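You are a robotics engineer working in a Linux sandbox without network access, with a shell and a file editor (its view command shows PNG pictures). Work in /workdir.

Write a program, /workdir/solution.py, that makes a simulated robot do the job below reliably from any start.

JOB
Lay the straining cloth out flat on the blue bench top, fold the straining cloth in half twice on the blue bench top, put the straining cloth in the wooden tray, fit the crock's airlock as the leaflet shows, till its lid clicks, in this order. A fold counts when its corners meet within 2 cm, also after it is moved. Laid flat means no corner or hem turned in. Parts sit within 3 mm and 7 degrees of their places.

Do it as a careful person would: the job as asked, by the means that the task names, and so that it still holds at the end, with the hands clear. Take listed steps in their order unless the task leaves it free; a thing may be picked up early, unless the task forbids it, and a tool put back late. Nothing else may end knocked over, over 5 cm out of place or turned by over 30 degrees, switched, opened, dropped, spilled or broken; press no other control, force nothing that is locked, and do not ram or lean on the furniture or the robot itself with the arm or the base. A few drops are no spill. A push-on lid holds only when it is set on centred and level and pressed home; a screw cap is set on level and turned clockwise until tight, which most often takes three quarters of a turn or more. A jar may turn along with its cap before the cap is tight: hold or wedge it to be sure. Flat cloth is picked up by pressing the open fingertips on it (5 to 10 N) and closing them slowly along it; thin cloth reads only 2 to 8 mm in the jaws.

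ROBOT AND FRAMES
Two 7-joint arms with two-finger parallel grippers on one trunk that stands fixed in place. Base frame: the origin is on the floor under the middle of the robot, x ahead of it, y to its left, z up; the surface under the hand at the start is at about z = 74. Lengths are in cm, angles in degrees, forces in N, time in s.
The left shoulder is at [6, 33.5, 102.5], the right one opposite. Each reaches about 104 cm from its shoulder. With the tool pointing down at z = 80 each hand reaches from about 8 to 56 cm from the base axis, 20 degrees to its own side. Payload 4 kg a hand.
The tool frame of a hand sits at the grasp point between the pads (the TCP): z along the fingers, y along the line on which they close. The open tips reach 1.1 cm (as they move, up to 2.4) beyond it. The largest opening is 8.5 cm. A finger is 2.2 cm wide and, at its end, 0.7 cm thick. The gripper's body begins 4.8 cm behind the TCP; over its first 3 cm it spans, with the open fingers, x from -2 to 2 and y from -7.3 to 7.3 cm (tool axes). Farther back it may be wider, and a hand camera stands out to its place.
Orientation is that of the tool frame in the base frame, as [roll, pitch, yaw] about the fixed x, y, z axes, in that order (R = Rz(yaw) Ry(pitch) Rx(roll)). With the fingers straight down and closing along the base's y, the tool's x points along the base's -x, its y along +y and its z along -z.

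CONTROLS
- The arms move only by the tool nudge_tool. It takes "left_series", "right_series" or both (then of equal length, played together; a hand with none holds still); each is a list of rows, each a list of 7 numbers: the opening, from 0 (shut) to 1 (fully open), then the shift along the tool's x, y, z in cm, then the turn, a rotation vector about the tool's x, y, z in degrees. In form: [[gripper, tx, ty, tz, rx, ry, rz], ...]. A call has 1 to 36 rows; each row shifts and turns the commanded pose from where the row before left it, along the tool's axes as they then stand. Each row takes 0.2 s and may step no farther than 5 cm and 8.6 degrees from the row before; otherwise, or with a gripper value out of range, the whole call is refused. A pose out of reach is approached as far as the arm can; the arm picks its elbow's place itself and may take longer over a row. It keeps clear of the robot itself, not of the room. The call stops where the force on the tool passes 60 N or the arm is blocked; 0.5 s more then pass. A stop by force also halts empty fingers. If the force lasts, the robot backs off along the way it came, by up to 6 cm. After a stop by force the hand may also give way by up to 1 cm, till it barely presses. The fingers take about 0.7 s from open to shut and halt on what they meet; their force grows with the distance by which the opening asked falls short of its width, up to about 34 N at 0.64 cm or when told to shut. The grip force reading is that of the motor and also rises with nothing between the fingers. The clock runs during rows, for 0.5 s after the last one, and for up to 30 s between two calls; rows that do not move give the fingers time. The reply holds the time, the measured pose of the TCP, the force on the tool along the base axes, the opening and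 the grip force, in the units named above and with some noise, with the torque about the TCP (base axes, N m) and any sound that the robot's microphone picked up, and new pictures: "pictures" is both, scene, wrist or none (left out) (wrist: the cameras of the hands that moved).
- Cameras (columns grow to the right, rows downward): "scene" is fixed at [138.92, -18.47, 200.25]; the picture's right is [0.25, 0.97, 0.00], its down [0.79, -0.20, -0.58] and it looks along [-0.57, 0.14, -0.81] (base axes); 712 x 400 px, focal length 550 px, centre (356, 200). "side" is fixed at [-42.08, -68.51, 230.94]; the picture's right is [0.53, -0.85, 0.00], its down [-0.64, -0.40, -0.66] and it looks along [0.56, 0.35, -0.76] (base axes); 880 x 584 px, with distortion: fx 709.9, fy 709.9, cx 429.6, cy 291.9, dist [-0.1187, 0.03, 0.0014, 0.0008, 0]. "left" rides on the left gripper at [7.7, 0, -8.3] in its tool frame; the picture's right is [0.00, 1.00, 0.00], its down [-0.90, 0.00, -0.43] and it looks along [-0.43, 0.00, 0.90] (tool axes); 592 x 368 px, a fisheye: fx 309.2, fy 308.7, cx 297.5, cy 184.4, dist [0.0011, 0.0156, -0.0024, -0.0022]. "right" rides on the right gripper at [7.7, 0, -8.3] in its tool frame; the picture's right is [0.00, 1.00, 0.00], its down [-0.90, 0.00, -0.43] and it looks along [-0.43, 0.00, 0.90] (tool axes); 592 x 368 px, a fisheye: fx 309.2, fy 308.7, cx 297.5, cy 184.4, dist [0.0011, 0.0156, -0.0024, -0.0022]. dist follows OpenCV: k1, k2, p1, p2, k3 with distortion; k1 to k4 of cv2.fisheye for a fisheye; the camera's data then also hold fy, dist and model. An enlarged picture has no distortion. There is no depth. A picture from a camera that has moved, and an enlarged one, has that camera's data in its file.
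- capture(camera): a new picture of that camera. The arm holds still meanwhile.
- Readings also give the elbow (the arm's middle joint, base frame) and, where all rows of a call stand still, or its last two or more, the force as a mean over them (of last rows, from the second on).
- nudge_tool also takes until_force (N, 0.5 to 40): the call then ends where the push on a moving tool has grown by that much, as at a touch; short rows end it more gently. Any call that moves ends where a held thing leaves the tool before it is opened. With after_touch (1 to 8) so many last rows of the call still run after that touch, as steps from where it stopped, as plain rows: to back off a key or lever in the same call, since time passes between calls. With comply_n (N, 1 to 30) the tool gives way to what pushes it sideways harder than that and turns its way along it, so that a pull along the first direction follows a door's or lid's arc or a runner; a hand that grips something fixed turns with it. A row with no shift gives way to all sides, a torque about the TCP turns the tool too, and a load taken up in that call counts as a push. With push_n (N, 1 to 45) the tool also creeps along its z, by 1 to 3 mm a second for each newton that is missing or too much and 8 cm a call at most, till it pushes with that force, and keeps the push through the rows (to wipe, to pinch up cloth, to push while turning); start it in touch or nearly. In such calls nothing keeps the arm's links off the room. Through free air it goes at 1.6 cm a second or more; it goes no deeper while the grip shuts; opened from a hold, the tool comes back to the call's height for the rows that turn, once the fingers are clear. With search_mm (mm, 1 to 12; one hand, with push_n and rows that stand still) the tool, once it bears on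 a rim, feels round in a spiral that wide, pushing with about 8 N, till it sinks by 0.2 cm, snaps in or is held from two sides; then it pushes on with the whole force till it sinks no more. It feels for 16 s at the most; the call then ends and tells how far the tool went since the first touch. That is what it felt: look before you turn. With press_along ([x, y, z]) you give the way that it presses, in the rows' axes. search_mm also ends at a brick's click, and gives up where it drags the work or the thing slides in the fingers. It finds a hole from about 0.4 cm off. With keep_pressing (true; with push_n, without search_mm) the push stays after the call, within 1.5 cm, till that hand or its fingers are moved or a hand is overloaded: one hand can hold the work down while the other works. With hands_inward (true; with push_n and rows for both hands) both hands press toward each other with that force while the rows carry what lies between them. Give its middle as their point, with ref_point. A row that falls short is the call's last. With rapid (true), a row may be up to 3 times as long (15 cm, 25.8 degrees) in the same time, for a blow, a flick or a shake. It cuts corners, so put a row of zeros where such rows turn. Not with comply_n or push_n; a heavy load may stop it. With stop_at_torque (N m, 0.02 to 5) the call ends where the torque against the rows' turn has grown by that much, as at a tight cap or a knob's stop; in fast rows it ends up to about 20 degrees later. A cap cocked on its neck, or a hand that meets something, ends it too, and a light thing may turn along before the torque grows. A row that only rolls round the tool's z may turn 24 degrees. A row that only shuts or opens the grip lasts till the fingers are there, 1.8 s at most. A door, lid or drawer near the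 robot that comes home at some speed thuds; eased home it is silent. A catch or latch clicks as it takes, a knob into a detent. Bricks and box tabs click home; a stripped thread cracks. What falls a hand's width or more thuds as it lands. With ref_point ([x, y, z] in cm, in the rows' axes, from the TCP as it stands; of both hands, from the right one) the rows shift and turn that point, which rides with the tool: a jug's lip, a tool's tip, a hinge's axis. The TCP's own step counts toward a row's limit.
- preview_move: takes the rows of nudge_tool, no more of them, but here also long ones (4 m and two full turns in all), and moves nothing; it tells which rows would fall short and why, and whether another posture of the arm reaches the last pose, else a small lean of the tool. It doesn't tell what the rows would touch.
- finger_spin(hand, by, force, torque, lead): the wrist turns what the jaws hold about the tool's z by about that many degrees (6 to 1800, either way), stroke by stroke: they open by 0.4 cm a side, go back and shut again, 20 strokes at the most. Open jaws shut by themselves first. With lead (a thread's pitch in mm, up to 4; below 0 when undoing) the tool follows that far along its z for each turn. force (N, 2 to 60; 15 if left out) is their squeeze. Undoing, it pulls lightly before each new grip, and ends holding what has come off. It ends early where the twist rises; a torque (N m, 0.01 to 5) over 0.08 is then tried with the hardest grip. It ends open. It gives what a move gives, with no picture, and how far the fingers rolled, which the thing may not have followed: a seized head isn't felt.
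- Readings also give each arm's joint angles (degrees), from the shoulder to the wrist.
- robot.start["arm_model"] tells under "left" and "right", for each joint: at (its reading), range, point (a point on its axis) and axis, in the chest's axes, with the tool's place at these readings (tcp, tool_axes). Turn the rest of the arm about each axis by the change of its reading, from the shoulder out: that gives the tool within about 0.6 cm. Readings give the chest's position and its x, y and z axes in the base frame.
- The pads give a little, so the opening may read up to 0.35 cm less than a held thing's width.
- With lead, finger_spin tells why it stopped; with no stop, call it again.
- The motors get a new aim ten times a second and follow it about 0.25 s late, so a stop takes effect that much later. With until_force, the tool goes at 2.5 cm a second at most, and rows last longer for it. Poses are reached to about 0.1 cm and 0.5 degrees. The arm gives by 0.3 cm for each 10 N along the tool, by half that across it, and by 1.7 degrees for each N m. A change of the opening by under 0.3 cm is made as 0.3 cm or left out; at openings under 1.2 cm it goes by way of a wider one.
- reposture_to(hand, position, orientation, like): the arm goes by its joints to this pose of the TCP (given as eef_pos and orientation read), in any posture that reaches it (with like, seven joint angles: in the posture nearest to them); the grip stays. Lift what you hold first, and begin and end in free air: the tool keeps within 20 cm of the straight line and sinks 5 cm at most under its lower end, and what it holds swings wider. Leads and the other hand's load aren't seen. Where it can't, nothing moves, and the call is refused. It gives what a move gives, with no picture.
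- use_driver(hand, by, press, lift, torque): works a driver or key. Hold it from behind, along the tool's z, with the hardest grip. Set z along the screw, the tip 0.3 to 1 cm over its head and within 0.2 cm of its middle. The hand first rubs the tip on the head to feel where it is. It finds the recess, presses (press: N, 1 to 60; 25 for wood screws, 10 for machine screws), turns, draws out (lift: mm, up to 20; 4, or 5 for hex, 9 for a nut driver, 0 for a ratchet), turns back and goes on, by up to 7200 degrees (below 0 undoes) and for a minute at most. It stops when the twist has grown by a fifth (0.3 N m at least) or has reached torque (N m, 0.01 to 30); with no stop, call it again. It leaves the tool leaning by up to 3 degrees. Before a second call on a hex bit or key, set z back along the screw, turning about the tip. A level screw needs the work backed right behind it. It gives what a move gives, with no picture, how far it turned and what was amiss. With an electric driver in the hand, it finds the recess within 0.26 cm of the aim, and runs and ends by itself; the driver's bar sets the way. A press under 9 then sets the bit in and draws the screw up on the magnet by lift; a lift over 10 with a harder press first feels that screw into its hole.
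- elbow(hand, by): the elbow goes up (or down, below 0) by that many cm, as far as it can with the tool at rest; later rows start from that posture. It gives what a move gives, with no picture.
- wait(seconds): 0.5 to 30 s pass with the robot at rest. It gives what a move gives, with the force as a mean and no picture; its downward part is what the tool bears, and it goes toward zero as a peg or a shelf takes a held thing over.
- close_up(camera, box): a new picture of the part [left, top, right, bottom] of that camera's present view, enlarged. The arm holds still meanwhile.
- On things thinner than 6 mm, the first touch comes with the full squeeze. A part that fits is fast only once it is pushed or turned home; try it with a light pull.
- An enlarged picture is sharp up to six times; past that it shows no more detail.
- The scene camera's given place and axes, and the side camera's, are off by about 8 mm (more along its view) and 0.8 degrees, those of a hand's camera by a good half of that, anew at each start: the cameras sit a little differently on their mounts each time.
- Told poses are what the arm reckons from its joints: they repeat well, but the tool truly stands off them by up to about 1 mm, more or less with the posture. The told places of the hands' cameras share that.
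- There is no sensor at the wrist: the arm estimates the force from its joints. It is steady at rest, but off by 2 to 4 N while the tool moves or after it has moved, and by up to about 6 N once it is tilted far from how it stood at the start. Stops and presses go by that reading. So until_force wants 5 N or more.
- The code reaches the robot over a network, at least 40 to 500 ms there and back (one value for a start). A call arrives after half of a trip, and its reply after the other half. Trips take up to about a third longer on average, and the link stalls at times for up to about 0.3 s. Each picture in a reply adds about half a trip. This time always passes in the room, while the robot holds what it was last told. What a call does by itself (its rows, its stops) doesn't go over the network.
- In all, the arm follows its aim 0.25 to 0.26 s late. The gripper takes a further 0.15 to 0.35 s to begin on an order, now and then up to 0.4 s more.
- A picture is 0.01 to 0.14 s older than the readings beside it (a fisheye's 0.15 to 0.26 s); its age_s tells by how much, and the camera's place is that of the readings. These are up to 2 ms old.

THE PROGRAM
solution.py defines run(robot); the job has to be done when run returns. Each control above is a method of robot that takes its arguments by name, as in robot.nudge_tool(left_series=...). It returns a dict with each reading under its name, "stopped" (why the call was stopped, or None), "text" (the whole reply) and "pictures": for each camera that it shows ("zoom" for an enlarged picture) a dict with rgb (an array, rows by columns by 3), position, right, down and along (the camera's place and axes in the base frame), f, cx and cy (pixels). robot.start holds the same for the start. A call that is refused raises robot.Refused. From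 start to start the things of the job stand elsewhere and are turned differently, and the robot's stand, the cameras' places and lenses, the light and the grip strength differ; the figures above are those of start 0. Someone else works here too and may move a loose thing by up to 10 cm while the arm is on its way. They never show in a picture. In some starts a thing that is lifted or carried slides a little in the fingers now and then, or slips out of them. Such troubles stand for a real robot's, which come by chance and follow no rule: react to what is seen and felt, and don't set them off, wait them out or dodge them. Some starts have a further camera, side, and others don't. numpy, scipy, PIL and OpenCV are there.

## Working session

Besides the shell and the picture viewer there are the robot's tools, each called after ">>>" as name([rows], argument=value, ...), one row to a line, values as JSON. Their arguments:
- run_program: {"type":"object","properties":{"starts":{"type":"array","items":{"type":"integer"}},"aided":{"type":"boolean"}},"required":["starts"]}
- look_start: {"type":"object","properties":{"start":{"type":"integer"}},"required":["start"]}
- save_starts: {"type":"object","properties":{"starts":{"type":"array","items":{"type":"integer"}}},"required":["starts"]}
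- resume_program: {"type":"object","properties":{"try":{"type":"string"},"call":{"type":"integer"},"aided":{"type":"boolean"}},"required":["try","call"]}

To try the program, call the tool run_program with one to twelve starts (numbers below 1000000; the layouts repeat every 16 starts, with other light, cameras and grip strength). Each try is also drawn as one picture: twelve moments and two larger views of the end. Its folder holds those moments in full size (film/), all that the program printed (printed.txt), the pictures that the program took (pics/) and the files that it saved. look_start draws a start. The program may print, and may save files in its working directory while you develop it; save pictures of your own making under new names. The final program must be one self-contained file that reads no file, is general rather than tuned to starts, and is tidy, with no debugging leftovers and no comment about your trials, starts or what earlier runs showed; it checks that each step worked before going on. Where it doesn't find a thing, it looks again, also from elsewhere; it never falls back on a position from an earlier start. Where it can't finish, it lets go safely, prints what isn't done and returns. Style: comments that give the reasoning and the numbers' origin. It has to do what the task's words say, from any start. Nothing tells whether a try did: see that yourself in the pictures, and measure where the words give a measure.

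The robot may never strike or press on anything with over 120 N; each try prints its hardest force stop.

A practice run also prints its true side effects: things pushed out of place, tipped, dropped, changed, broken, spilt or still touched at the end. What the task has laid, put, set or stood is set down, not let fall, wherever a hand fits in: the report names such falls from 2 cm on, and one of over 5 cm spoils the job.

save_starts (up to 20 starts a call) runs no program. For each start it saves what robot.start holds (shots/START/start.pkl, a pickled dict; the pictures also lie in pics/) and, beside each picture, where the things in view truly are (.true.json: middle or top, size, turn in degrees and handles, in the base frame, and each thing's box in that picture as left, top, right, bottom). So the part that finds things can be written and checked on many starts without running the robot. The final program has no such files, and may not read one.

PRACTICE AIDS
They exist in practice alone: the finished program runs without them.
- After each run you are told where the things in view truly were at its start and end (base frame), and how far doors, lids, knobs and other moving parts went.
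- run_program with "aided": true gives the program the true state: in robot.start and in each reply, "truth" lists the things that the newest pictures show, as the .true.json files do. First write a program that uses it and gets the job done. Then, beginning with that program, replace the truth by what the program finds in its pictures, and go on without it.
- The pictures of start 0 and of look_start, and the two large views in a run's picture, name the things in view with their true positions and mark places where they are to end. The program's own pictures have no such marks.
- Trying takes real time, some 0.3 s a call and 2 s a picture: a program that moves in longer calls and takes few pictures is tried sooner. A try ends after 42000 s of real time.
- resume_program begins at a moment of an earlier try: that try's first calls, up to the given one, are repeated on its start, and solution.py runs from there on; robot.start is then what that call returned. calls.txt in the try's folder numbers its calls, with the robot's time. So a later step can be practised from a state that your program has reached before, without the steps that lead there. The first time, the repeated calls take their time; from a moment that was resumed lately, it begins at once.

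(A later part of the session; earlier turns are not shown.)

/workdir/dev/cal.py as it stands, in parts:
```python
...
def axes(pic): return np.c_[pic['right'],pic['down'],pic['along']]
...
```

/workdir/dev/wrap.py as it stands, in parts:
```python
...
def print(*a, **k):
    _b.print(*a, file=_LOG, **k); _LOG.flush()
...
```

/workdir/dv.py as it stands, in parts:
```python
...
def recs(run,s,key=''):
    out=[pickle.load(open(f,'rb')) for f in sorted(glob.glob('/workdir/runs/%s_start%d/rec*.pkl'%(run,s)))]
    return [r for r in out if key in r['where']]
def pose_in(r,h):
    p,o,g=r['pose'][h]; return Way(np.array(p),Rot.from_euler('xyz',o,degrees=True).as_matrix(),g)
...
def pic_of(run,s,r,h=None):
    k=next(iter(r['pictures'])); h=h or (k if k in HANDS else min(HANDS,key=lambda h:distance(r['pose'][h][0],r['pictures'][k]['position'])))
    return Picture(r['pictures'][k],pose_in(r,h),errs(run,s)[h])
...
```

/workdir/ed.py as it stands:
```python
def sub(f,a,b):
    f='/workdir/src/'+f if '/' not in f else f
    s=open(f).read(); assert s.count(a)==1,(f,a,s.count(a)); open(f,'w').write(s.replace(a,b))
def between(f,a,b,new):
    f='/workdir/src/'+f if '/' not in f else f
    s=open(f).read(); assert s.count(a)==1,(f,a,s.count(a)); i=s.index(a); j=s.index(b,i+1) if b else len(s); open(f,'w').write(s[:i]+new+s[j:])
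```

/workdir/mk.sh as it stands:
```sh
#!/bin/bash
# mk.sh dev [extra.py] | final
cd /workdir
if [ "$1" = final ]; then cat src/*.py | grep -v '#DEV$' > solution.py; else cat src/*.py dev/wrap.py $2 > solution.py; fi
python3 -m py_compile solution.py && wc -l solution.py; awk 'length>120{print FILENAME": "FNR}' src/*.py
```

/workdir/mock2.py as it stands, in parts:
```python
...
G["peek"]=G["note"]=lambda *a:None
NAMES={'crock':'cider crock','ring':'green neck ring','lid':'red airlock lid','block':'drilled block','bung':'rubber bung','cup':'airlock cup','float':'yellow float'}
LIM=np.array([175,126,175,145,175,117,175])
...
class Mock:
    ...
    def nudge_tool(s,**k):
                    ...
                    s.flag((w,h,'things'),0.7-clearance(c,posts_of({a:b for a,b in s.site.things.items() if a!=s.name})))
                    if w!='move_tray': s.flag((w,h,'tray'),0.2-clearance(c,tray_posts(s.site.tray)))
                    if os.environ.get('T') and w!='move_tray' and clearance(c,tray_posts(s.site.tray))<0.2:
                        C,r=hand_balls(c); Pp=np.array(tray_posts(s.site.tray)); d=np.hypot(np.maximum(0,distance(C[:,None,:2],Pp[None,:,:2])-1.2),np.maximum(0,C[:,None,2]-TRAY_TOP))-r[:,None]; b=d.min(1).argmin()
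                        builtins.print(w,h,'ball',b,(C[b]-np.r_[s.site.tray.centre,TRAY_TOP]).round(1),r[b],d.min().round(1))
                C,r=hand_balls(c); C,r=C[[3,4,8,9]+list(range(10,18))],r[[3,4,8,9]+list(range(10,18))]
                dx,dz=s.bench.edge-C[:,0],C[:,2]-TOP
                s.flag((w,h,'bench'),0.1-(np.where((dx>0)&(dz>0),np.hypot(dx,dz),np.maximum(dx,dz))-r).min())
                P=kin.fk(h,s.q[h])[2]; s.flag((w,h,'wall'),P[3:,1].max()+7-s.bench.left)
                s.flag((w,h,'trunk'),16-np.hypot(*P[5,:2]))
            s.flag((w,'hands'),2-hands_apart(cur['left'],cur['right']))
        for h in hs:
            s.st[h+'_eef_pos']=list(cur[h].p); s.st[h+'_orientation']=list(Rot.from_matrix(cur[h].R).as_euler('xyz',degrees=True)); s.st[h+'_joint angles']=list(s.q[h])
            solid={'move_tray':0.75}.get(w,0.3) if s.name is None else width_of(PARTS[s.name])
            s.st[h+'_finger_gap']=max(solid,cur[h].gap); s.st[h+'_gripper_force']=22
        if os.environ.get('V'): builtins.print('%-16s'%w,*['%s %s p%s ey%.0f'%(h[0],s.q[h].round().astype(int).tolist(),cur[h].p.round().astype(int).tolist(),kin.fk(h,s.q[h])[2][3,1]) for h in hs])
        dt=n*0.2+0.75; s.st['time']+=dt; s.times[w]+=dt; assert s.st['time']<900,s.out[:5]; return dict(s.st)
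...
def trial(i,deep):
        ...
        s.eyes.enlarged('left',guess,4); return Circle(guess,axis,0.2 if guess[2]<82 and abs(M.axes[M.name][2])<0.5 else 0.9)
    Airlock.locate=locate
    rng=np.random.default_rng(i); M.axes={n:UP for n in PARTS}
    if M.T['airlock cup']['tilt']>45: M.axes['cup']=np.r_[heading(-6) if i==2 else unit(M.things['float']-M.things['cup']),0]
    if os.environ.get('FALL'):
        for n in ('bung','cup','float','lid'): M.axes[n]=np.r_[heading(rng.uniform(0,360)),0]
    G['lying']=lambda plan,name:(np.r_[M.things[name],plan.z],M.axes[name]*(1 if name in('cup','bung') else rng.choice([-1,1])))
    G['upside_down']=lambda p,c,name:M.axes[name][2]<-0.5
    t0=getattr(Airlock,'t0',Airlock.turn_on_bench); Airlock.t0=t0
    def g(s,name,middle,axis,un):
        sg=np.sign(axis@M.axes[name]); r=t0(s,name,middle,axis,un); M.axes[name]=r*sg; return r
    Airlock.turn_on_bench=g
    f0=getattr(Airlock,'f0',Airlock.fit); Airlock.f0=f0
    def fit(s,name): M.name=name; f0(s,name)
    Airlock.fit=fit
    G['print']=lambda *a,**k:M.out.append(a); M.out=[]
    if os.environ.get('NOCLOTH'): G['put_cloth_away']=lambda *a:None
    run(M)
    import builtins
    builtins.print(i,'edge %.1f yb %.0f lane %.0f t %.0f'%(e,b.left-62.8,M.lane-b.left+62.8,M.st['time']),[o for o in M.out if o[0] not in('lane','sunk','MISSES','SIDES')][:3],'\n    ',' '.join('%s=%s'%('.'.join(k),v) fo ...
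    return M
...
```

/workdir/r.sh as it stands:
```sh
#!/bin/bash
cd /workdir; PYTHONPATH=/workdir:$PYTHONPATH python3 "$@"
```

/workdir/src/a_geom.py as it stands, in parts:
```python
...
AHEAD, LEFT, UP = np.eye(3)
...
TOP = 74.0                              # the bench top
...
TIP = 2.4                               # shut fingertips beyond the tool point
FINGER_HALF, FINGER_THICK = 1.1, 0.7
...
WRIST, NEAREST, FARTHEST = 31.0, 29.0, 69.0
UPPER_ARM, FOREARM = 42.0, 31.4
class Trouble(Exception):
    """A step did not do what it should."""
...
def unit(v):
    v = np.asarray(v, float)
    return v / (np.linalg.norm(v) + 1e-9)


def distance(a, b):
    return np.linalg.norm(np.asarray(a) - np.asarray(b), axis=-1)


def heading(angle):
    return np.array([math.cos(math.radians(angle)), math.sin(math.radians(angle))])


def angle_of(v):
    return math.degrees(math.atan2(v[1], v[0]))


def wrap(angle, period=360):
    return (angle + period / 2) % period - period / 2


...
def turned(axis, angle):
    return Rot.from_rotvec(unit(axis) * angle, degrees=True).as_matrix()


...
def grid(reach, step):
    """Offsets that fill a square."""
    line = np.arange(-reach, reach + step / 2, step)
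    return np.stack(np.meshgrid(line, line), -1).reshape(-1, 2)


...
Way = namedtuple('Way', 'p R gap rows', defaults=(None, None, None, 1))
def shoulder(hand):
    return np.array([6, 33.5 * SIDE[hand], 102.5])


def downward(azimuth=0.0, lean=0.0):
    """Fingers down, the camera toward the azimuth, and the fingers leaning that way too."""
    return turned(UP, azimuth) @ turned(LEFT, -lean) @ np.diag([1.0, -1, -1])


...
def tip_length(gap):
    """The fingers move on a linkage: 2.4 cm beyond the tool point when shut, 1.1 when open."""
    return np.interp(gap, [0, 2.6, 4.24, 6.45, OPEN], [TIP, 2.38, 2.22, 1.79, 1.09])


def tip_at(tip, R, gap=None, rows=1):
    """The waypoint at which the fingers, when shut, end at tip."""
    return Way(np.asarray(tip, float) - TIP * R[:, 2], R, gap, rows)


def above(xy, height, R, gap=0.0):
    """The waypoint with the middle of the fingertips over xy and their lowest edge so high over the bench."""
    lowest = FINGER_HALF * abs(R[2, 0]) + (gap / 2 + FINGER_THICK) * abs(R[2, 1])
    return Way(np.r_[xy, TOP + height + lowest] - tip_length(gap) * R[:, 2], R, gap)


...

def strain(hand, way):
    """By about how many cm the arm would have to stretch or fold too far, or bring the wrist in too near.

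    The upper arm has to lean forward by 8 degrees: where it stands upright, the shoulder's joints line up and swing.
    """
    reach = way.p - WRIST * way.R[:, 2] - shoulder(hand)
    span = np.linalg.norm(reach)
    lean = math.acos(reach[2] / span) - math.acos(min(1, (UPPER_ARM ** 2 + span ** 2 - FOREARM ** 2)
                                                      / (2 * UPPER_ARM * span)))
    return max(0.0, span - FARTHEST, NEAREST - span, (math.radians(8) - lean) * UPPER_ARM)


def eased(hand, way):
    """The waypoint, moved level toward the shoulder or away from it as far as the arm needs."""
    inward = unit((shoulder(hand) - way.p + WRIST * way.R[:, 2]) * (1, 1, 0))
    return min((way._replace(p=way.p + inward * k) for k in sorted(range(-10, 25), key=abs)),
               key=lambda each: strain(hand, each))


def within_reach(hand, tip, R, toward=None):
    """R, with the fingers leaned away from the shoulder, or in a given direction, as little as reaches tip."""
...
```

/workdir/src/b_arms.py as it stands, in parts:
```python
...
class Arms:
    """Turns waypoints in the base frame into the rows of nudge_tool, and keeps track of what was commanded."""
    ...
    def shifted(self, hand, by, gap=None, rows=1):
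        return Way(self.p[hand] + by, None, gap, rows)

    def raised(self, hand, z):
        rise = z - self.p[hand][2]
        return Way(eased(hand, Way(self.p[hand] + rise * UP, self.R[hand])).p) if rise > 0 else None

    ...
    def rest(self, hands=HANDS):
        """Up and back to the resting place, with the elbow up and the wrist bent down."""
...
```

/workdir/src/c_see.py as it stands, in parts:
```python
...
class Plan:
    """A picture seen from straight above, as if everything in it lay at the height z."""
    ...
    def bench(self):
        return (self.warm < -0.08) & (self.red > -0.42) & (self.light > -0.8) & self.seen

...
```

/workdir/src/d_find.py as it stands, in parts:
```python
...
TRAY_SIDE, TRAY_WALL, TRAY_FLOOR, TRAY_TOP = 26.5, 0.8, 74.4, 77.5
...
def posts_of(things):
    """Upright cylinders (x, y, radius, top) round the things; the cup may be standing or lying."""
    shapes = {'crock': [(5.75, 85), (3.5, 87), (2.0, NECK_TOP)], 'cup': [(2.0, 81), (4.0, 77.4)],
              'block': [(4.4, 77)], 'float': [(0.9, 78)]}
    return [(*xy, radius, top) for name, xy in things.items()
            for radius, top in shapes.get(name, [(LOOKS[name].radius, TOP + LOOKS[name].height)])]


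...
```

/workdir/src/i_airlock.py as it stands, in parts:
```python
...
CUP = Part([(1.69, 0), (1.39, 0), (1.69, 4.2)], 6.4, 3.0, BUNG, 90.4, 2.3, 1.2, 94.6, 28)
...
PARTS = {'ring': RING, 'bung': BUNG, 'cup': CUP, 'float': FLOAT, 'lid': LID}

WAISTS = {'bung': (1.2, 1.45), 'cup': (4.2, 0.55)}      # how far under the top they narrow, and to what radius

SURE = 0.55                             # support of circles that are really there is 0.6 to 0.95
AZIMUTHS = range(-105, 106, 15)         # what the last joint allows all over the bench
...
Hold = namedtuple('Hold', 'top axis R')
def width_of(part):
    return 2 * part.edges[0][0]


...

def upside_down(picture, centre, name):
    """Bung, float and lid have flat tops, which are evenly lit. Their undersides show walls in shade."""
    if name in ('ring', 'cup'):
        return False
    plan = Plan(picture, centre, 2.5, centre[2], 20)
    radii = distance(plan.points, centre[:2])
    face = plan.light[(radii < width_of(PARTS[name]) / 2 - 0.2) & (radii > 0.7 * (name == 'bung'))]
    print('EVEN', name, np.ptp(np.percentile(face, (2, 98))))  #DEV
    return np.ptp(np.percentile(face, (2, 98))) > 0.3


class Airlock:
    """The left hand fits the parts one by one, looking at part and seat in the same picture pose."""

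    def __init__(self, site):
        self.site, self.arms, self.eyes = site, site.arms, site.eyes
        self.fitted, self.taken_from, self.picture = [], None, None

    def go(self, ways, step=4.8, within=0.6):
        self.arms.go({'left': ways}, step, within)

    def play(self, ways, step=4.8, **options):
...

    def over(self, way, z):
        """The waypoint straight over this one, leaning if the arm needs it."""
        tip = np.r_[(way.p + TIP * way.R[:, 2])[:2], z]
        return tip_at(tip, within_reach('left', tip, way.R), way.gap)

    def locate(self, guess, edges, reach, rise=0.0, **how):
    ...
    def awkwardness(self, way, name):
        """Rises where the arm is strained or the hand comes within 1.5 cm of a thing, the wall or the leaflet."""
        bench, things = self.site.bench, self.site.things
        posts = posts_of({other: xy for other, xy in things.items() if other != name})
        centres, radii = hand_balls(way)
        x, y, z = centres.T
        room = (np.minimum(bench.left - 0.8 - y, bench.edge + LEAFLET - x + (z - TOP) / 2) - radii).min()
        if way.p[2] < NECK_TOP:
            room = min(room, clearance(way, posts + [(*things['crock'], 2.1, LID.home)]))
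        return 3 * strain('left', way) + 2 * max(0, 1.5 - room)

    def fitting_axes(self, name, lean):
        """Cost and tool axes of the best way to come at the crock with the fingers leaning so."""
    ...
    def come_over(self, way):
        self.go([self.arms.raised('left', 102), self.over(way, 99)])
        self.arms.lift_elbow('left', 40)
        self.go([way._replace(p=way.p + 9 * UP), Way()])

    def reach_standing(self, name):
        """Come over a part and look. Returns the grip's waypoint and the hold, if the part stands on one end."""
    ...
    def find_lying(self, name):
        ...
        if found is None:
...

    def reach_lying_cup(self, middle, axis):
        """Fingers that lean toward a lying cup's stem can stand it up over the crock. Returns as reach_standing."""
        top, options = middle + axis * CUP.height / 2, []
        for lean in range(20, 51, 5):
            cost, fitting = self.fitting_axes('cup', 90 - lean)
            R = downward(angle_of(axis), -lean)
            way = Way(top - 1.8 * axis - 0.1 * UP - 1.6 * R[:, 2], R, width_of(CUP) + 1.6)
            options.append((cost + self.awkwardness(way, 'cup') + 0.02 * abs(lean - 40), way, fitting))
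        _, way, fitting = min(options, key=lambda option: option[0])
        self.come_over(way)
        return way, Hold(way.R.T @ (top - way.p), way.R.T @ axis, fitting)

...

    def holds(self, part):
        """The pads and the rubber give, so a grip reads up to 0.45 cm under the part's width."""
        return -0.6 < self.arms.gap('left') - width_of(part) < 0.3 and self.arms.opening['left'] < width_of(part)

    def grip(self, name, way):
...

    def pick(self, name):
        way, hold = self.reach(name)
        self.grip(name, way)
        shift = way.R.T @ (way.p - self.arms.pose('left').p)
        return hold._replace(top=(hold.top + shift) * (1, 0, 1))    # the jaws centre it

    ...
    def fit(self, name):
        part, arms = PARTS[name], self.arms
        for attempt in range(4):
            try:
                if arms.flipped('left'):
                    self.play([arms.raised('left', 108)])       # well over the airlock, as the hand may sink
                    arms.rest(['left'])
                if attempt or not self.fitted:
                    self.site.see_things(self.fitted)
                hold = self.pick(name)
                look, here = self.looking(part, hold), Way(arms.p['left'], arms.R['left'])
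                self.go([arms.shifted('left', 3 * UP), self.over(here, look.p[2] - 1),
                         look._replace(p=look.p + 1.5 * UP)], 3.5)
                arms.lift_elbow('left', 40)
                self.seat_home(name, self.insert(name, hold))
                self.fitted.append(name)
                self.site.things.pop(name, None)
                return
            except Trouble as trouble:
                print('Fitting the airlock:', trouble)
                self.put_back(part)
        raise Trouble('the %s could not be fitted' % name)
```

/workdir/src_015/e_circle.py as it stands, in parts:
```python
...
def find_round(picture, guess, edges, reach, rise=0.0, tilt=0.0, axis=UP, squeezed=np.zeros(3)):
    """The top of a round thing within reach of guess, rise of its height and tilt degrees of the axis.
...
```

```bash
cd /workdir; python3 - <<'E'
from ed import *
between('a_geom.py',"def strain(hand, way):","def eased(hand, way):",'''def arm_at(hand, way):
    """From the shoulder to the wrist, and how far the upper arm leans from upright with the elbow at its highest."""
    reach = way.p - WRIST * way.R[:, 2] - shoulder(hand)
    span = np.linalg.norm(reach)
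    return reach, math.acos(reach[2] / span) - math.acos(min(1, (UPPER_ARM ** 2 + span ** 2 - FOREARM ** 2)
                                                             / (2 * UPPER_ARM * span)))


def strain(hand, way):
    """By about how many cm the arm would have to stretch or fold too far, or bring the wrist in too near.

    The upper arm has to lean forward by 8 degrees: where it stands upright, the shoulder's joints line up and swing.
    """
    reach, lean = arm_at(hand, way)
    span = np.linalg.norm(reach)
    return max(0.0, span - FARTHEST, NEAREST - span, (math.radians(8) - lean) * UPPER_ARM)


def cramp(hand, way):
    """By how many degrees the wrist comes too near to its limits (117 bent, 175 rolled) or to being straight."""
    reach, lean = arm_at(hand, way)
    x, y, z = unit(reach - UPPER_ARM * (unit(reach * (1, 1, 0)) * math.sin(lean) + UP * math.cos(lean))) @ way.R
    bend = math.degrees(math.acos(z))
    return max(0, bend - 100, 18 - bend) + max(0, abs(angle_of((x, y))) - 140) * min(1, bend / 40)


''')
sub('i_airlock.py',"return 3 * strain('left', way) + 2 * max(0, 1.5 - room)","return 3 * strain('left', way) + 0.15 * cramp('left', way) + 2 * max(0, 1.5 - room)")
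sub('i_airlock.py',"""        posts = posts_of({other: xy for other, xy in things.items() if other != name})
""","""        posts = posts_of({other: xy for other, xy in things.items() if other != name})
        posts.append((*self.site.tray.centre, 0.7 * TRAY_SIDE, TRAY_TOP))
""")
between('i_airlock.py',"    def reach_lying_cup(self, middle, axis):","    def holds(self, part):",'''    def lying_cup_grip(self, middle, axis):
        """Fingers that lean toward a lying cup's stem can stand it up over the crock. Returns cost, grip and hold."""
        top, options = middle + axis * CUP.height / 2, []
        for lean in range(20, 51, 5):
            cost, fitting = self.fitting_axes('cup', 90 - lean)
            R = downward(angle_of(axis), -lean)
            way = Way(top - 1.8 * axis - 0.1 * UP - 1.6 * R[:, 2], R, width_of(CUP) + 1.6)
            cost += self.awkwardness(way, 'cup') + 0.02 * abs(lean - 40) + max(0, abs(angle_of(axis)) - 105)
            options.append((cost, way, Hold(R.T @ (top - way.p), R.T @ axis, fitting)))
        return min(options, key=lambda option: option[0])

    def easy_place(self, name, lean, azimuths=AZIMUTHS):
        """The free spot, and the azimuth, at which the hand is most at ease with the fingers leaning so."""
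        edge, right, left = self.site.bench
        posts = posts_of({other: xy for other, xy in self.site.things.items() if other != name})
        spots = [xy for xy in grid(15, 5) + (edge + 22, (left + right) / 2 + 15)
                 if min(distance(xy, post[:2]) - post[2] for post in posts) > 5.5]
        return min(((xy, azimuth) for xy in spots for azimuth in azimuths),
                   key=lambda place: 0.005 * abs(place[1]) + sum(
                       self.awkwardness(above(place[0], 0.3, downward(place[1], each), 5), name) for each in (0, lean)))

    def shift_part(self, name, middle, axis, R0, xy, R1):
        """Take a part across its body with the tool's axes R0, set it down at xy with R1. Returns middle and axis."""
        part, new_axis = PARTS[name], R1 @ R0.T @ axis
        new_middle = np.r_[xy, TOP + (part.height if abs(new_axis[2]) > 0.5 else width_of(part)) / 2]
        ends = ((middle, R0), (new_middle, R1))
        # The fingertips go as far past the middle as the bench lets them, before and after.
        beyond = min(1, *((place[2] - TOP - 0.25 - FINGER_HALF * abs(R[2, 0])) / -R[2, 2] for place, R in ends))
        take, put = (Way(place + (beyond - tip_length(width_of(part))) * R[:, 2], R, width_of(part) + 1.6)
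                     for place, R in ends)
        self.come_over(take)
        self.grip(name, take)
        self.come_over(put._replace(gap=None))
        self.go([Way(put.p + 0.7 * UP)], 2.5, 0.3)
        self.play([Way(put.p - 0.1 * UP)], 0.25, until_force=6)
        self.taken_from = None
        self.play([Way(gap=put.gap), Way(), self.arms.shifted('left', 4 * UP)], 1.5)
        self.site.things[name] = xy
        return new_middle, new_axis

    def put_right(self, name, middle, axis):
        """Take a fallen part from above to where there is room, and there turn it up by a quarter.

        The cup stands badly on its stem, so it is only laid ready for the fingers. Returns the new axis.
        """
        firsts = AZIMUTHS if axis[2] < -0.5 else [a for a in (angle_of(axis), angle_of(-axis)) if abs(a) <= 105]
        first, lean = min(((first, lean) for first in firsts for lean in (0, -15, 15, 30)), key=lambda how: (
            self.awkwardness(above(middle[:2], 0.3, downward(*how), 5), name) + 0.02 * abs(how[1])))
        leans = (-40, 50) if heading(first) @ axis[:2] > 0 else (50, -40)       # toward the foot, in both cases
        if name == 'cup' and leans[0] > 0:
            xy, azimuth = self.easy_place(name, 0, (-105, 105))
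        else:
            xy, azimuth = self.easy_place(name, leans[0])
        middle, axis = self.shift_part(name, middle, axis, downward(first, lean), xy, downward(azimuth, lean))
        if name != 'cup':
            if abs(axis[2]) < 0.5:                      # it may have rolled
                middle, seen = self.find_lying(name)
                axis = seen * np.sign(seen @ axis)
                azimuth += wrap(angle_of(axis) - azimuth, 180)
            xy, second = self.easy_place(name, leans[1])
            axis = self.shift_part(name, middle, axis, downward(azimuth, leans[0]), xy, downward(second, leans[1]))[1]
        self.arms.rest(['left'])
        return axis

    def reach(self, name):
        """Returns the grip's waypoint and the hold. A part that has fallen over is first put right."""
        laid = UP
        for _ in range(6 if name in self.site.things else 0):
            found = laid[2] > 0.5 and self.reach_standing(name)
            if found:
                middle, axis = found[0].p + found[0].R @ found[1].top, -UP
                if not upside_down(self.picture, middle, name):
                    return found
                middle[2] -= PARTS[name].height / 2
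            else:
                middle, axis = self.find_lying(name)
                if name == 'cup':
                    cost, way, hold = self.lying_cup_grip(middle, axis)
                    if cost < 4:
                        self.come_over(way)
                        return way, hold
                elif axis @ laid < -0.5:
                    axis = -axis
            laid = self.put_right(name, middle, axis)
        raise Trouble('the %s is not to be had' % name)

''')
s=open('mock2.py').read()
a=s.index("    t0=getattr(Airlock"); b=s.index("    f0=getattr")
s=s[:a]+'''    t0=getattr(Airlock,'t0',Airlock.shift_part); Airlock.t0=t0
    def g(s,name,middle,axis,R0,xy,R1):
        r=t0(s,name,middle,axis,R0,xy,R1); M.axes[name]=R1@R0.T@M.axes[name]; M.things[name]=xy; return r
    Airlock.shift_part=g
    l0=getattr(Airlock,'l0',Airlock.lying_cup_grip); Airlock.l0=l0
    def g(s,*a):
        r=l0(s,*a); M.out.append(('cup cost',round(r[0],1))); return r
    Airlock.lying_cup_grip=g
'''+s[b:]
s=s.replace("P[3:,1].max()+7-s.bench.left)","P[3:,1].max()+3-s.bench.left)")
open('mock2.py','w').write(s)
E
./mk.sh dev; NOCLOTH=1 OMP_NUM_THREADS=1 ./r.sh mock2.py 1 2>&1 | cut -c1-400 | grep -v '^ *$';  time FALL=1 NOCLOTH=1 OMP_NUM_THREADS=1 ./r.sh mock2.py 1 2>&1 | cut -c1-600
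```

```text
1989 solution.py
0 edge 37.2 yb -10 lane 10 t 149 [('Done.',)] 
2 edge 37.2 yb -5 lane 5 t 160 [('cup cost', 0.3), ('Done.',)] 
1 edge 32.2 yb 0 lane -0 t 155 [('Done.',)] 
     reposture.left.[132. -37. 103.  76.  12.  84.  67.]=1.0
3 edge 37.2 yb -5 lane 5 t 150 [('Done.',)] 
4 edge 37.2 yb 0 lane -0 t 148 [('Done.',)] 
6 edge 32.2 yb 0 lane -0 t 151 [('Done.',)] 
5 edge 37.2 yb 0 lane -0 t 149 [('Done.',)] 
7 edge 42.2 yb 5 lane -5 t 165 [('cup cost', 0.3), ('Done.',)] 
     grip.left.things=0.2
8 edge 37.2 yb -10 lane 10 t 148 [('Done.',)] 
9 edge 37.2 yb -10 lane 10 t 148 [('Done.',)] 
10 edge 37.2 yb 0 lane -0 t 153 [('Done.',)] 
     survey.left.wall=0.0
12 edge 42.2 yb -10 lane 10 t 151 [('Done.',)] 
11 edge 32.2 yb -15 lane 15 t 150 [('Done.',)] 
13 edge 32.2 yb -5 lane 5 t 152 [('Done.',)] 
14 edge 42.2 yb -5 lane 5 t 151 [('Done.',)] 
{'survey': 7, 'measure_edge': 2, 'rest': 2, 'see_things': 4, 'come_over': 18, 'grip': 24, 'fit': 17, 'sight': 6, 'insert': 24, 'seat_home': 16, 'push': 11, 'run': 2}
0 edge 37.2 yb -10 lane 10 t 410 [('cup cost', 0.5), ('Done.',)] 
     come_over.left.j6=1.0
2 edge 37.2 yb -5 lane 5 t 419 [('cup cost', 2.6), ('Done.',)] 
     come_over.left.j6=1.0 reposture.left.[  50.   16.   29.  109. -112.  -15.   93.]=1.0
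3 edge 37.2 yb -5 lane 5 t 443 [('cup cost', np.float64(16.9)), ('cup cost', 0.1), ('Done.',)] 
     come_over.left.j6=0.5
1 edge 32.2 yb 0 lane -0 t 517 [('cup cost', 0.2), ('Done.',)] 
     reposture.left.[132. -37. 103.  76.  12.  84.  67.]=1.0 come_over.left.j6=0.7 fit.left.j6=1.1 grip.left.things=1.1
4 edge 37.2 yb 0 lane -0 t 439 [('cup cost', np.float64(71.9)), ('cup cost', 0.1), ('Done.',)] 
     come_over.left.j6=0.9
6 edge 32.2 yb 0 lane -0 t 542 [('cup cost', 19.1), ('cup cost', 0.2), ('Done.',)] 
     
5 edge 37.2 yb 0 lane -0 t 445 [('cup cost', np.float64(9.1)), ('cup cost', 0.2), ('Done.',)] 
     grip.left.things=0.1 come_over.left.j6=1.1
7 edge 42.2 yb 5 lane -5 t 421 [('cup cost', np.float64(4.0)), ('Done.',)] 
     come_over.left.j6=5.4 rest.left.j6=3.7 grip.left.things=1.2
8 edge 37.2 yb -10 lane 10 t 412 [('cup cost', np.float64(0.4)), ('Done.',)] 
     come_over.left.j6=1.0
10 edge 37.2 yb 0 lane -0 t 422 [('cup cost', 0.5), ('Done.',)] 
     survey.left.wall=0.0 come_over.left.j6=1.4
9 edge 37.2 yb -10 lane 10 t 322 [('cup cost', np.float64(3.1)), ('Done.',)] 
     come_over.left.j6=1.1
11 edge 32.2 yb -15 lane 15 t 445 [('cup cost', 74.7), ('cup cost', 0.0), ('Done.',)] 
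     come_over.hands=2.1
12 edge 42.2 yb -10 lane 10 t 443 [('cup cost', np.float64(28.8)), ('cup cost', 0.1), ('Done.',)] 
     come_over.left.j6=0.3 grip.left.things=0.8
14 edge 42.2 yb -5 lane 5 t 538 [('cup cost', 25.0), ('cup cost', 0.0), ('Done.',)] 
     come_over.left.j6=7.3 rest.left.j6=2.7
13 edge 32.2 yb -5 lane 5 t 452 [('cup cost', np.float64(12.4)), ('cup cost', 0.0), ('Done.',)] 
     grip.left.things=0.2
{'survey': 7, 'measure_edge': 2, 'rest': 17, 'see_things': 4, 'come_over': 136, 'grip': 71, 'fit': 20, 'sight': 6, 'insert': 25, 'seat_home': 17, 'find_lying': 21, 'shift_part': 48, 'push': 11, 'run': 2}
real	1m0.385s
user	1m57.028s
sys	0m0.333s
```

```bash
cd /workdir; python3 - <<'E'
from ed import *
sub('i_airlock.py',"""        posts.append((*self.site.tray.centre, 0.7 * TRAY_SIDE, TRAY_TOP))
""","""        posts += [(*self.site.tray.centre, 0.7 * TRAY_SIDE, TRAY_TOP), (*Arms.REST['right'].p[:2], 12, 140)]
""")
sub('i_airlock.py',"""        \"\"\"The waypoint straight over this one, leaning if the arm needs it.\"\"\"
        tip = np.r_[(way.p + TIP * way.R[:, 2])[:2], z]
        return tip_at(tip, within_reach('left', tip, way.R), way.gap)
""","""        \"\"\"The waypoint straight over this one, leaning away from the shoulder if arm or wrist need it.\"\"\"
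        tip = np.r_[(way.p + TIP * way.R[:, 2])[:2], z]
        R, axis = within_reach('left', tip, way.R), np.cross(tip - shoulder('left'), UP)
        return min((tip_at(tip, turned(axis, lean) @ R, way.gap) for lean in (0, 10, 20, 30)),
                   key=lambda each: cramp('left', each) + 3 * strain('left', each))
""")
E
./mk.sh dev
cat > t8.py <<'E'
from dv import *
import re
for s in (0,1,2,3,4,5,6,7,8,10,11,14):
    out=[]
    for r in recs('015',s,'locate<reach_standing'):
        pic=pic_of('015',s,r,'left'); p=pose_in(r,'left').p
        name,t=min(((n,r['truth'][m]) for n,m in (('ring','green neck ring'),('bung','rubber bung'),('cup','airlock cup'),('float','yellow float'),('lid','red airlock lid')) if m in r['truth']),key=lambda a:distance(a[1]['centre'],p-(0,0,9)))
        if name in('ring','cup') or t['tilt']>20: continue
        c=find_round(pic,np.r_[t['centre'][:2],TOP+PARTS[name].height],PARTS[name].edges,0.8)
        plan=Plan(pic,c.centre,2.5,c.centre[2],20); rad=distance(plan.points,c.centre[:2])
        f=plan.light[(rad<width_of(PARTS[name])/2-0.2)&(rad>0.7*(name=='bung'))]
        out.append('%s %.2f'%(name,np.ptp(np.percentile(f,(2,98)))))
    print(s,out)
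E
./r.sh t8.py; FALL=1 NOCLOTH=1 OMP_NUM_THREADS=1 ./r.sh mock2.py 1 2>&1 | cut -c1-300 | grep -v '^ *$'
```

```text
1991 solution.py
0 ['bung 0.21', 'float 0.11', 'lid 0.21']
1 ['bung 0.23', 'float 0.15', 'lid 0.29']
2 ['bung 0.10', 'float 0.05', 'lid 0.17']
3 ['bung 0.16', 'float 0.06', 'lid 0.30']
4 ['bung 0.13', 'float 0.00', 'lid 0.29']
5 ['bung 0.32', 'float 0.05', 'lid 0.40']
6 ['bung 0.08', 'float 0.02', 'lid 0.17']
7 ['bung 0.30', 'float 0.06', 'lid 0.34']
8 ['bung 0.19', 'float 0.07', 'lid 0.11']
10 ['bung 0.29', 'float 0.04', 'lid 0.19']
11 ['bung 0.94', 'float 0.32']
14 ['bung 0.18', 'float 0.02', 'lid 0.23']
0 edge 37.2 yb -10 lane 10 t 410 [('cup cost', 0.5), ('Done.',)] 
     come_over.left.j6=1.1
2 edge 37.2 yb -5 lane 5 t 418 [('cup cost', 2.6), ('Done.',)] 
     come_over.left.j6=1.1 reposture.left.[  50.   16.   29.  109. -112.  -15.   93.]=1.0
3 edge 37.2 yb -5 lane 5 t 442 [('cup cost', np.float64(16.9)), ('cup cost', 0.1), ('Done.',)] 
     come_over.left.j6=0.5
1 edge 32.2 yb 0 lane -0 t 514 [('cup cost', 0.2), ('Done.',)] 
     reposture.left.[132. -37. 103.  76.  12.  84.  67.]=1.0 grip.left.things=1.1
4 edge 37.2 yb 0 lane -0 t 438 [('cup cost', np.float64(71.9)), ('cup cost', 0.1), ('Done.',)] 
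     come_over.left.j6=1.0
6 edge 32.2 yb 0 lane -0 t 541 [('cup cost', 19.1), ('cup cost', 0.2), ('Done.',)] 
7 edge 42.2 yb 5 lane -5 t 420 [('cup cost', np.float64(4.0)), ('Done.',)] 
     rest.left.j6=3.7 grip.left.things=1.2 come_over.left.j6=5.5
5 edge 37.2 yb 0 lane -0 t 444 [('cup cost', np.float64(9.1)), ('cup cost', 0.2), ('Done.',)] 
     grip.left.things=0.1 come_over.left.j6=1.2
8 edge 37.2 yb -10 lane 10 t 410 [('cup cost', np.float64(0.4)), ('Done.',)] 
     come_over.left.j6=1.1
10 edge 37.2 yb 0 lane -0 t 421 [('cup cost', 0.5), ('Done.',)] 
     survey.left.wall=0.0 come_over.left.j6=1.4
9 edge 37.2 yb -10 lane 10 t 321 [('cup cost', np.float64(3.1)), ('Done.',)] 
     come_over.left.j6=1.2
11 edge 32.2 yb -15 lane 15 t 442 [('cup cost', 74.7), ('cup cost', 0.0), ('Done.',)] 
12 edge 42.2 yb -10 lane 10 t 441 [('cup cost', np.float64(28.8)), ('cup cost', 0.1), ('Done.',)] 
     come_over.left.j6=0.4 grip.left.things=0.8
14 edge 42.2 yb -5 lane 5 t 536 [('cup cost', 25.0), ('cup cost', 0.0), ('Done.',)] 
     come_over.left.j6=3.6 rest.left.j6=2.8
13 edge 32.2 yb -5 lane 5 t 451 [('cup cost', np.float64(12.4)), ('cup cost', 0.0), ('Done.',)] 
     grip.left.things=0.2
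{'survey': 7, 'measure_edge': 2, 'rest': 17, 'see_things': 4, 'come_over': 135, 'grip': 71, 'fit': 20, 'sight': 6, 'insert': 25, 'seat_home': 17, 'find_lying': 21, 'shift_part': 48, 'push': 11, 'run': 2}
```

```bash
cd /workdir; python3 - <<'E'
from ed import *
between('i_airlock.py',"def upside_down(picture, centre, name):","class Airlock:",'''def upside_down(picture, centre, name):
    """Whether the circle shows that only the part's underside has."""
    support = max((find_round(picture, centre, [(radius, 0)], 0.15).support for radius in UNDERSIDES.get(name, [])),
                  default=0)
    print('UNDER', name, support)  #DEV
    return support > SURE


''')
sub('i_airlock.py',"""# how far under the top they narrow, and to what radius
""","""# how far under the top they narrow, and to what radius
UNDERSIDES = {'bung': (1.3, 1.4, 1.5), 'float': (0.6, 0.68), 'lid': (1.65, 1.72, 1.8)}      # radii that show there
""")
sub('i_airlock.py',"""    def reach(self, name):
        \"\"\"Returns the grip's waypoint and the hold. A part that has fallen over is first put right.\"\"\"
        laid = UP
""","""    def reach(self, name, may_have_fallen):
        \"\"\"Returns the grip's waypoint and the hold. A part that has fallen over is first put right.\"\"\"
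        laid = UP
""")
sub('i_airlock.py',"                if not upside_down(self.picture, middle, name):\n","                if not (may_have_fallen and upside_down(self.picture, middle, name)):\n")
sub('i_airlock.py',"            laid = self.put_right(name, middle, axis)\n","            laid, may_have_fallen = self.put_right(name, middle, axis), True\n")
sub('i_airlock.py',"""    def pick(self, name):
        way, hold = self.reach(name)
""","""    def pick(self, name, may_have_fallen):
        way, hold = self.reach(name, may_have_fallen)
""")
sub('i_airlock.py',"hold = self.pick(name)","hold = self.pick(name, attempt > 0)")
sub('i_airlock.py',"""        self.go([self.arms.raised('left', 102), self.over(way, 99)])
""","""        here = Way(self.arms.p['left'], self.arms.R['left'])
        self.go([self.arms.raised('left', 84), self.over(here, 99) if here.p[2] < 101 else None, self.over(way, 99)])
""")
E
./mk.sh dev
python3 - <<'E'
s=open('/workdir/t8.py').read()
s=s[:s.index("        plan=Plan")]+'''        out.append('%s %s'%(name,' '.join('%.2f'%find_round(pic,c.centre,[(q,0)],0.15).support for q in UNDERSIDES[name])))
    print(s,out)
'''
open('/workdir/t8.py','w').write(s)
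E
./r.sh t8.py; V=1 FALL=1 NOCLOTH=1 OMP_NUM_THREADS=1 ./r.sh mock2.py 1 0 2>&1 | cut -c1-200 | sed -n 16,52p; FALL=1 NOCLOTH=1 OMP_NUM_THREADS=1 ./r.sh mock2.py 1 0 7 2>&1 | cut -c1-200
```

```text
1990 solution.py
0 ['bung 0.09 0.09 0.33', 'float 0.35 0.41', 'lid 0.10 0.31 0.31']
1 ['bung 0.09 0.09 0.31', 'float 0.30 0.40', 'lid 0.13 0.28 0.31']
2 ['bung 0.06 0.17 0.30', 'float 0.27 0.37', 'lid 0.19 0.24 0.32']
3 ['bung 0.10 0.10 0.33', 'float 0.36 0.42', 'lid 0.13 0.29 0.36']
4 ['bung 0.07 0.18 0.31', 'float 0.34 0.39', 'lid 0.22 0.23 0.32']
5 ['bung 0.09 0.09 0.32', 'float 0.28 0.38', 'lid 0.09 0.26 0.32']
6 ['bung 0.05 0.23 0.31', 'float 0.34 0.38', 'lid 0.08 0.26 0.29']
7 ['bung 0.13 0.14 0.36', 'float 0.36 0.40', 'lid 0.16 0.31 0.34']
8 ['bung 0.07 0.20 0.30', 'float 0.35 0.38', 'lid 0.09 0.26 0.33']
10 ['bung 0.07 0.07 0.30', 'float 0.29 0.39', 'lid 0.06 0.29 0.30']
11 ['bung 0.18 0.17 0.38', 'float 0.36 0.42']
14 ['bung 0.07 0.07 0.32', 'float 0.35 0.38', 'lid 0.09 0.26 0.32']
seat_home        l [15, 36, -2, 78, 5, 56, -20] p[62, 18, 93] ey27
seat_home        l [17, 30, -2, 87, 5, 53, -22] p[58, 18, 94] ey27
come_over        l [0, 19, -1, 91, 1, 61, -2] p[55, 32, 101] ey33
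come_over        l [1, 29, -1, 104, 1, 36, -2] p[55, 32, 87] ey33
find_lying       l [1, 11, -1, 125, 3, 19, -5] p[49, 32, 93] ey33
come_over        l [5, 26, 7, 79, -3, 75, -48] p[55, 32, 101] ey32
come_over        l [5, 35, 6, 94, -5, 51, -47] p[55, 32, 86] ey31
grip             l [5, 42, 6, 97, -6, 42, -46] p[55, 32, 79] ey31
grip             l [5, 44, 6, 98, -6, 39, -45] p[55, 32, 77] ey31
grip             l [5, 44, 6, 98, -6, 39, -45] p[55, 32, 77] ey31
come_over        l [37, 46, -5, 45, 4, 77, -40] p[59, -10, 101] ey15
come_over        l [38, 63, -3, 37, 3, 81, -40] p[59, -10, 86] ey11
shift_part       l [38, 67, -3, 42, 3, 71, -40] p[59, -10, 78] ey10
shift_part       l [38, 67, -3, 43, 3, 70, -40] p[59, -10, 77] ey10
shift_part       l [38, 65, -2, 41, 2, 74, -40] p[59, -10, 81] ey10
find_lying       l [56, 40, 9, 77, 18, 49, -60] p[54, -10, 93] ey11
come_over        l [73, 37, 28, 86, 42, 35, -85] p[58, -10, 101] ey9
come_over        l [80, 54, 39, 93, 45, 17, -102] p[58, -10, 86] ey-1
grip             l [82, 64, 44, 94, 41, 10, -106] p[58, -10, 79] ey-5
grip             l [83, 68, 46, 93, 37, 8, -106] p[58, -10, 77] ey-6
grip             l [83, 68, 46, 93, 37, 8, -106] p[58, -10, 77] ey-6
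come_over        l [25, 42, -5, 57, -18, 99, -25] p[45, 1, 101] ey22
come_over        l [28, 65, -4, 45, -16, 105, -30] p[45, 0, 86] ey16
shift_part       l [28, 72, -4, 46, -15, 98, -27] p[45, 0, 77] ey15
shift_part       l [28, 72, -4, 46, -15, 97, -27] p[45, 0, 77] ey15
shift_part       l [27, 69, -4, 46, -15, 100, -28] p[45, 0, 81] ey15
rest             l [3, 18, 1, 90, 0, 72, -2] p[49, 31, 102] ey33
come_over        l [40, 23, -7, 84, 11, 66, -50] p[44, 0, 101] ey23
come_over        l [42, 33, -4, 98, 14, 43, -55] p[44, 0, 87] ey18
grip             l [44, 39, -2, 102, 15, 33, -58] p[44, 0, 80] ey15
grip             l [45, 42, 0, 103, 15, 30, -58] p[44, 0, 78] ey14
grip             l [45, 42, 0, 103, 15, 30, -58] p[44, 0, 78] ey14
fit              l [17, 28, -2, 84, 5, 58, -21] p[58, 17, 97] ey28
sight            l [17, 29, -2, 86, 5, 56, -21] p[58, 17, 96] ey27
insert           l [16, 36, -1, 77, 4, 58, -19] p[63, 17, 94] ey27
insert           l [16, 37, -1, 79, 4, 54, -19] p[63, 17, 91] ey26
push             l [16, 37, -1, 79, 4, 54, -19] p[63, 17, 91] ey26
0 edge 37.2 yb -10 lane 10 t 409 [('cup cost', 0.5), ('Done.',)] 
     
7 edge 42.2 yb 5 lane -5 t 418 [('cup cost', np.float64(4.0)), ('Done.',)] 
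     rest.left.j6=3.8 grip.left.things=1.2
{'survey': 7, 'measure_edge': 2, 'rest': 17, 'see_things': 4, 'come_over': 134, 'grip': 71, 'fit': 20, 'sight': 6, 'insert': 25, 'seat_home': 17, 'find_lying': 21, 'shift_part': 48, 'push': 11, 'run':
```

```bash
cd /workdir; cat > dev/x16.py <<'E'

CLOTH_CAP, CAP = 600, 720
def _layout():
    c = _P.T['cider crock']['centre']
    return {(73, 21): 4, (70, 44): 5}.get(next((k for k in ((73, 21), (70, 44)) if distance(k, c[:2]) < 2.5), None))
_PLAN = {4: dict(bung='flip', cup='lay', lid='drop'), 5: dict(ring='drop', bung='drop', float='flip', lid='flip')}
_pca = put_cloth_away
def put_cloth_away(site, to_do):
    print('LAYOUT', _layout())
    if _layout() is None: _pca(site, to_do)
_pick = Airlock.pick
def pick(self, name, fallen):
    how = _PLAN.get(_layout(), {}).pop(name, None)
    if not how: return _pick(self, name, fallen)
    print('SETUP', name, how)
    way, hold = self.reach_standing(name); middle = way.p + way.R @ hold.top - UP * PARTS[name].height / 2
    if how == 'drop':
        self.grip(name, way); self.go([Way(way.p + 7 * UP, turned(LEFT, -15) @ way.R)]); self.taken_from = None
    elif how == 'lay':
        xy, az = self.easy_place(name, -40)
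        middle, _ = self.shift_part(name, middle, UP, way.R, xy, downward(az, math.degrees(math.asin(way.R[2, 0]))))
        xy, az2 = self.easy_place(name, 50)
        self.shift_part(name, middle, UP, downward(az, -40), xy, downward(az2, 50)); self.arms.rest(['left'])
    else:
        laid = self.put_right(name, middle, -UP)
        middle, axis = self.find_lying(name); print('LYING', middle, axis, laid, _P.now.get({'bung': 'rubber bung', 'float': 'yellow float', 'lid': 'red airlock lid'}[name]))
        self.put_right(name, middle, axis * np.sign(axis @ laid))
    raise Trouble('set up')
Airlock.pick = pick
_fl = Airlock.find_lying
def find_lying(self, name):
    r = _fl(self, name); print('FOUND LYING', name, r, [t for k, t in _P.now.items() if k.endswith(name)]); return r
Airlock.find_lying = find_lying
E
./mk.sh dev dev/x16.py; OMP_NUM_THREADS=1 ./r.sh mock2.py 0 2>&1 | cut -c1-420 | sed -E 's/(put_in_tray|let_go_of_faces|let_go)\.(left|right)\.tray=[0-9.]+ ?//g' | grep -v '^ *$'
```

```text
2023 solution.py
0 edge 37.2 yb -10 lane -13 t 572 [('Done.',)] 
     face_pass.right.j6=2.3 
2 edge 37.2 yb -5 lane -17 t 583 [('cup cost', 0.3), ('Done.',)] 
     face_pass.right.j6=2.3 let_go_of_faces.left.things=0.5 
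1 edge 32.2 yb 0 lane -16 t 578 [('Done.',)] 
     reposture.left.[132. -37. 103.  76.  12.  84.  67.]=1.0 face_pass.right.j6=0.1 
3 edge 37.2 yb -5 lane -16 t 572 [('Done.',)] 
     face_pass.right.j6=2.3 
6 edge 32.2 yb 0 lane -20 t 574 [('Done.',)] 
     pinch_pass.right.tray=0.2 take_corners.left.things=1.6 face_pass.right.j6=3.7 
4 edge 37.2 yb 0 lane -18 t 570 [('Done.',)] 
     face_pass.right.j6=0.2 let_go_of_faces.left.things=0.4 
7 edge 42.2 yb 5 lane -13 t 585 [('cup cost', 0.3), ('Done.',)] 
     grip.left.things=0.2
5 edge 37.2 yb 0 lane -18 t 572 [('Done.',)] 
     face_pass.right.j6=0.2 let_go_of_faces.left.things=0.5 
8 edge 37.2 yb -10 lane -14 t 571 [('Done.',)] 
     take_corners.right.j6=1.9 face_pass.right.j6=2.2 
10 edge 37.2 yb 0 lane -17 t 575 [('Done.',)] 
     survey.left.wall=0.0 
9 edge 37.2 yb -10 lane -13 t 572 [('Done.',)] 
     face_pass.right.j6=2.3 
11 edge 32.2 yb -15 lane -15 t 577 [('Done.',)] 
     take_corners.right.j6=14.4 take_corners.right.ik=7.3 face_pass.right.j6=3.7 let_go_of_faces.left.things=0.4 
14 edge 42.2 yb -5 lane -20 t 573 [('Done.',)] 
     take_corners.right.j6=5.2 face_pass.right.j6=1.1 face_pass.left.things=1.1 let_go_of_faces.left.things=1.7 fold.left.things=0.7 
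12 edge 42.2 yb -10 lane -13 t 573 [('Done.',)] 
     face_pass.right.j6=1.1 
13 edge 32.2 yb -5 lane -18 t 576 [('Done.',)] 
     face_pass.right.j6=3.8 let_go_of_faces.left.things=0.4 
{'survey': 7, 'measure_edge': 2, 'see_tray': 15, 'move_tray': 37, 'see_cloth': 49, 'pinch': 47, 'pinch_pass': 58, 'let_go': 9, 'slide': 56, 'take_corners': 41, 'elbow': 16, 'face_pass': 12, 'let_go_of_faces': 25, 'rest': 19, 'fold': 15, 'put_in_tray': 15, 'see_things': 4, 'come_over': 18, 'grip': 24, 'fit': 17, 'sight': 6, 'insert': 24, 'seat_home': 16, 'push': 11, 'run': 2}
```

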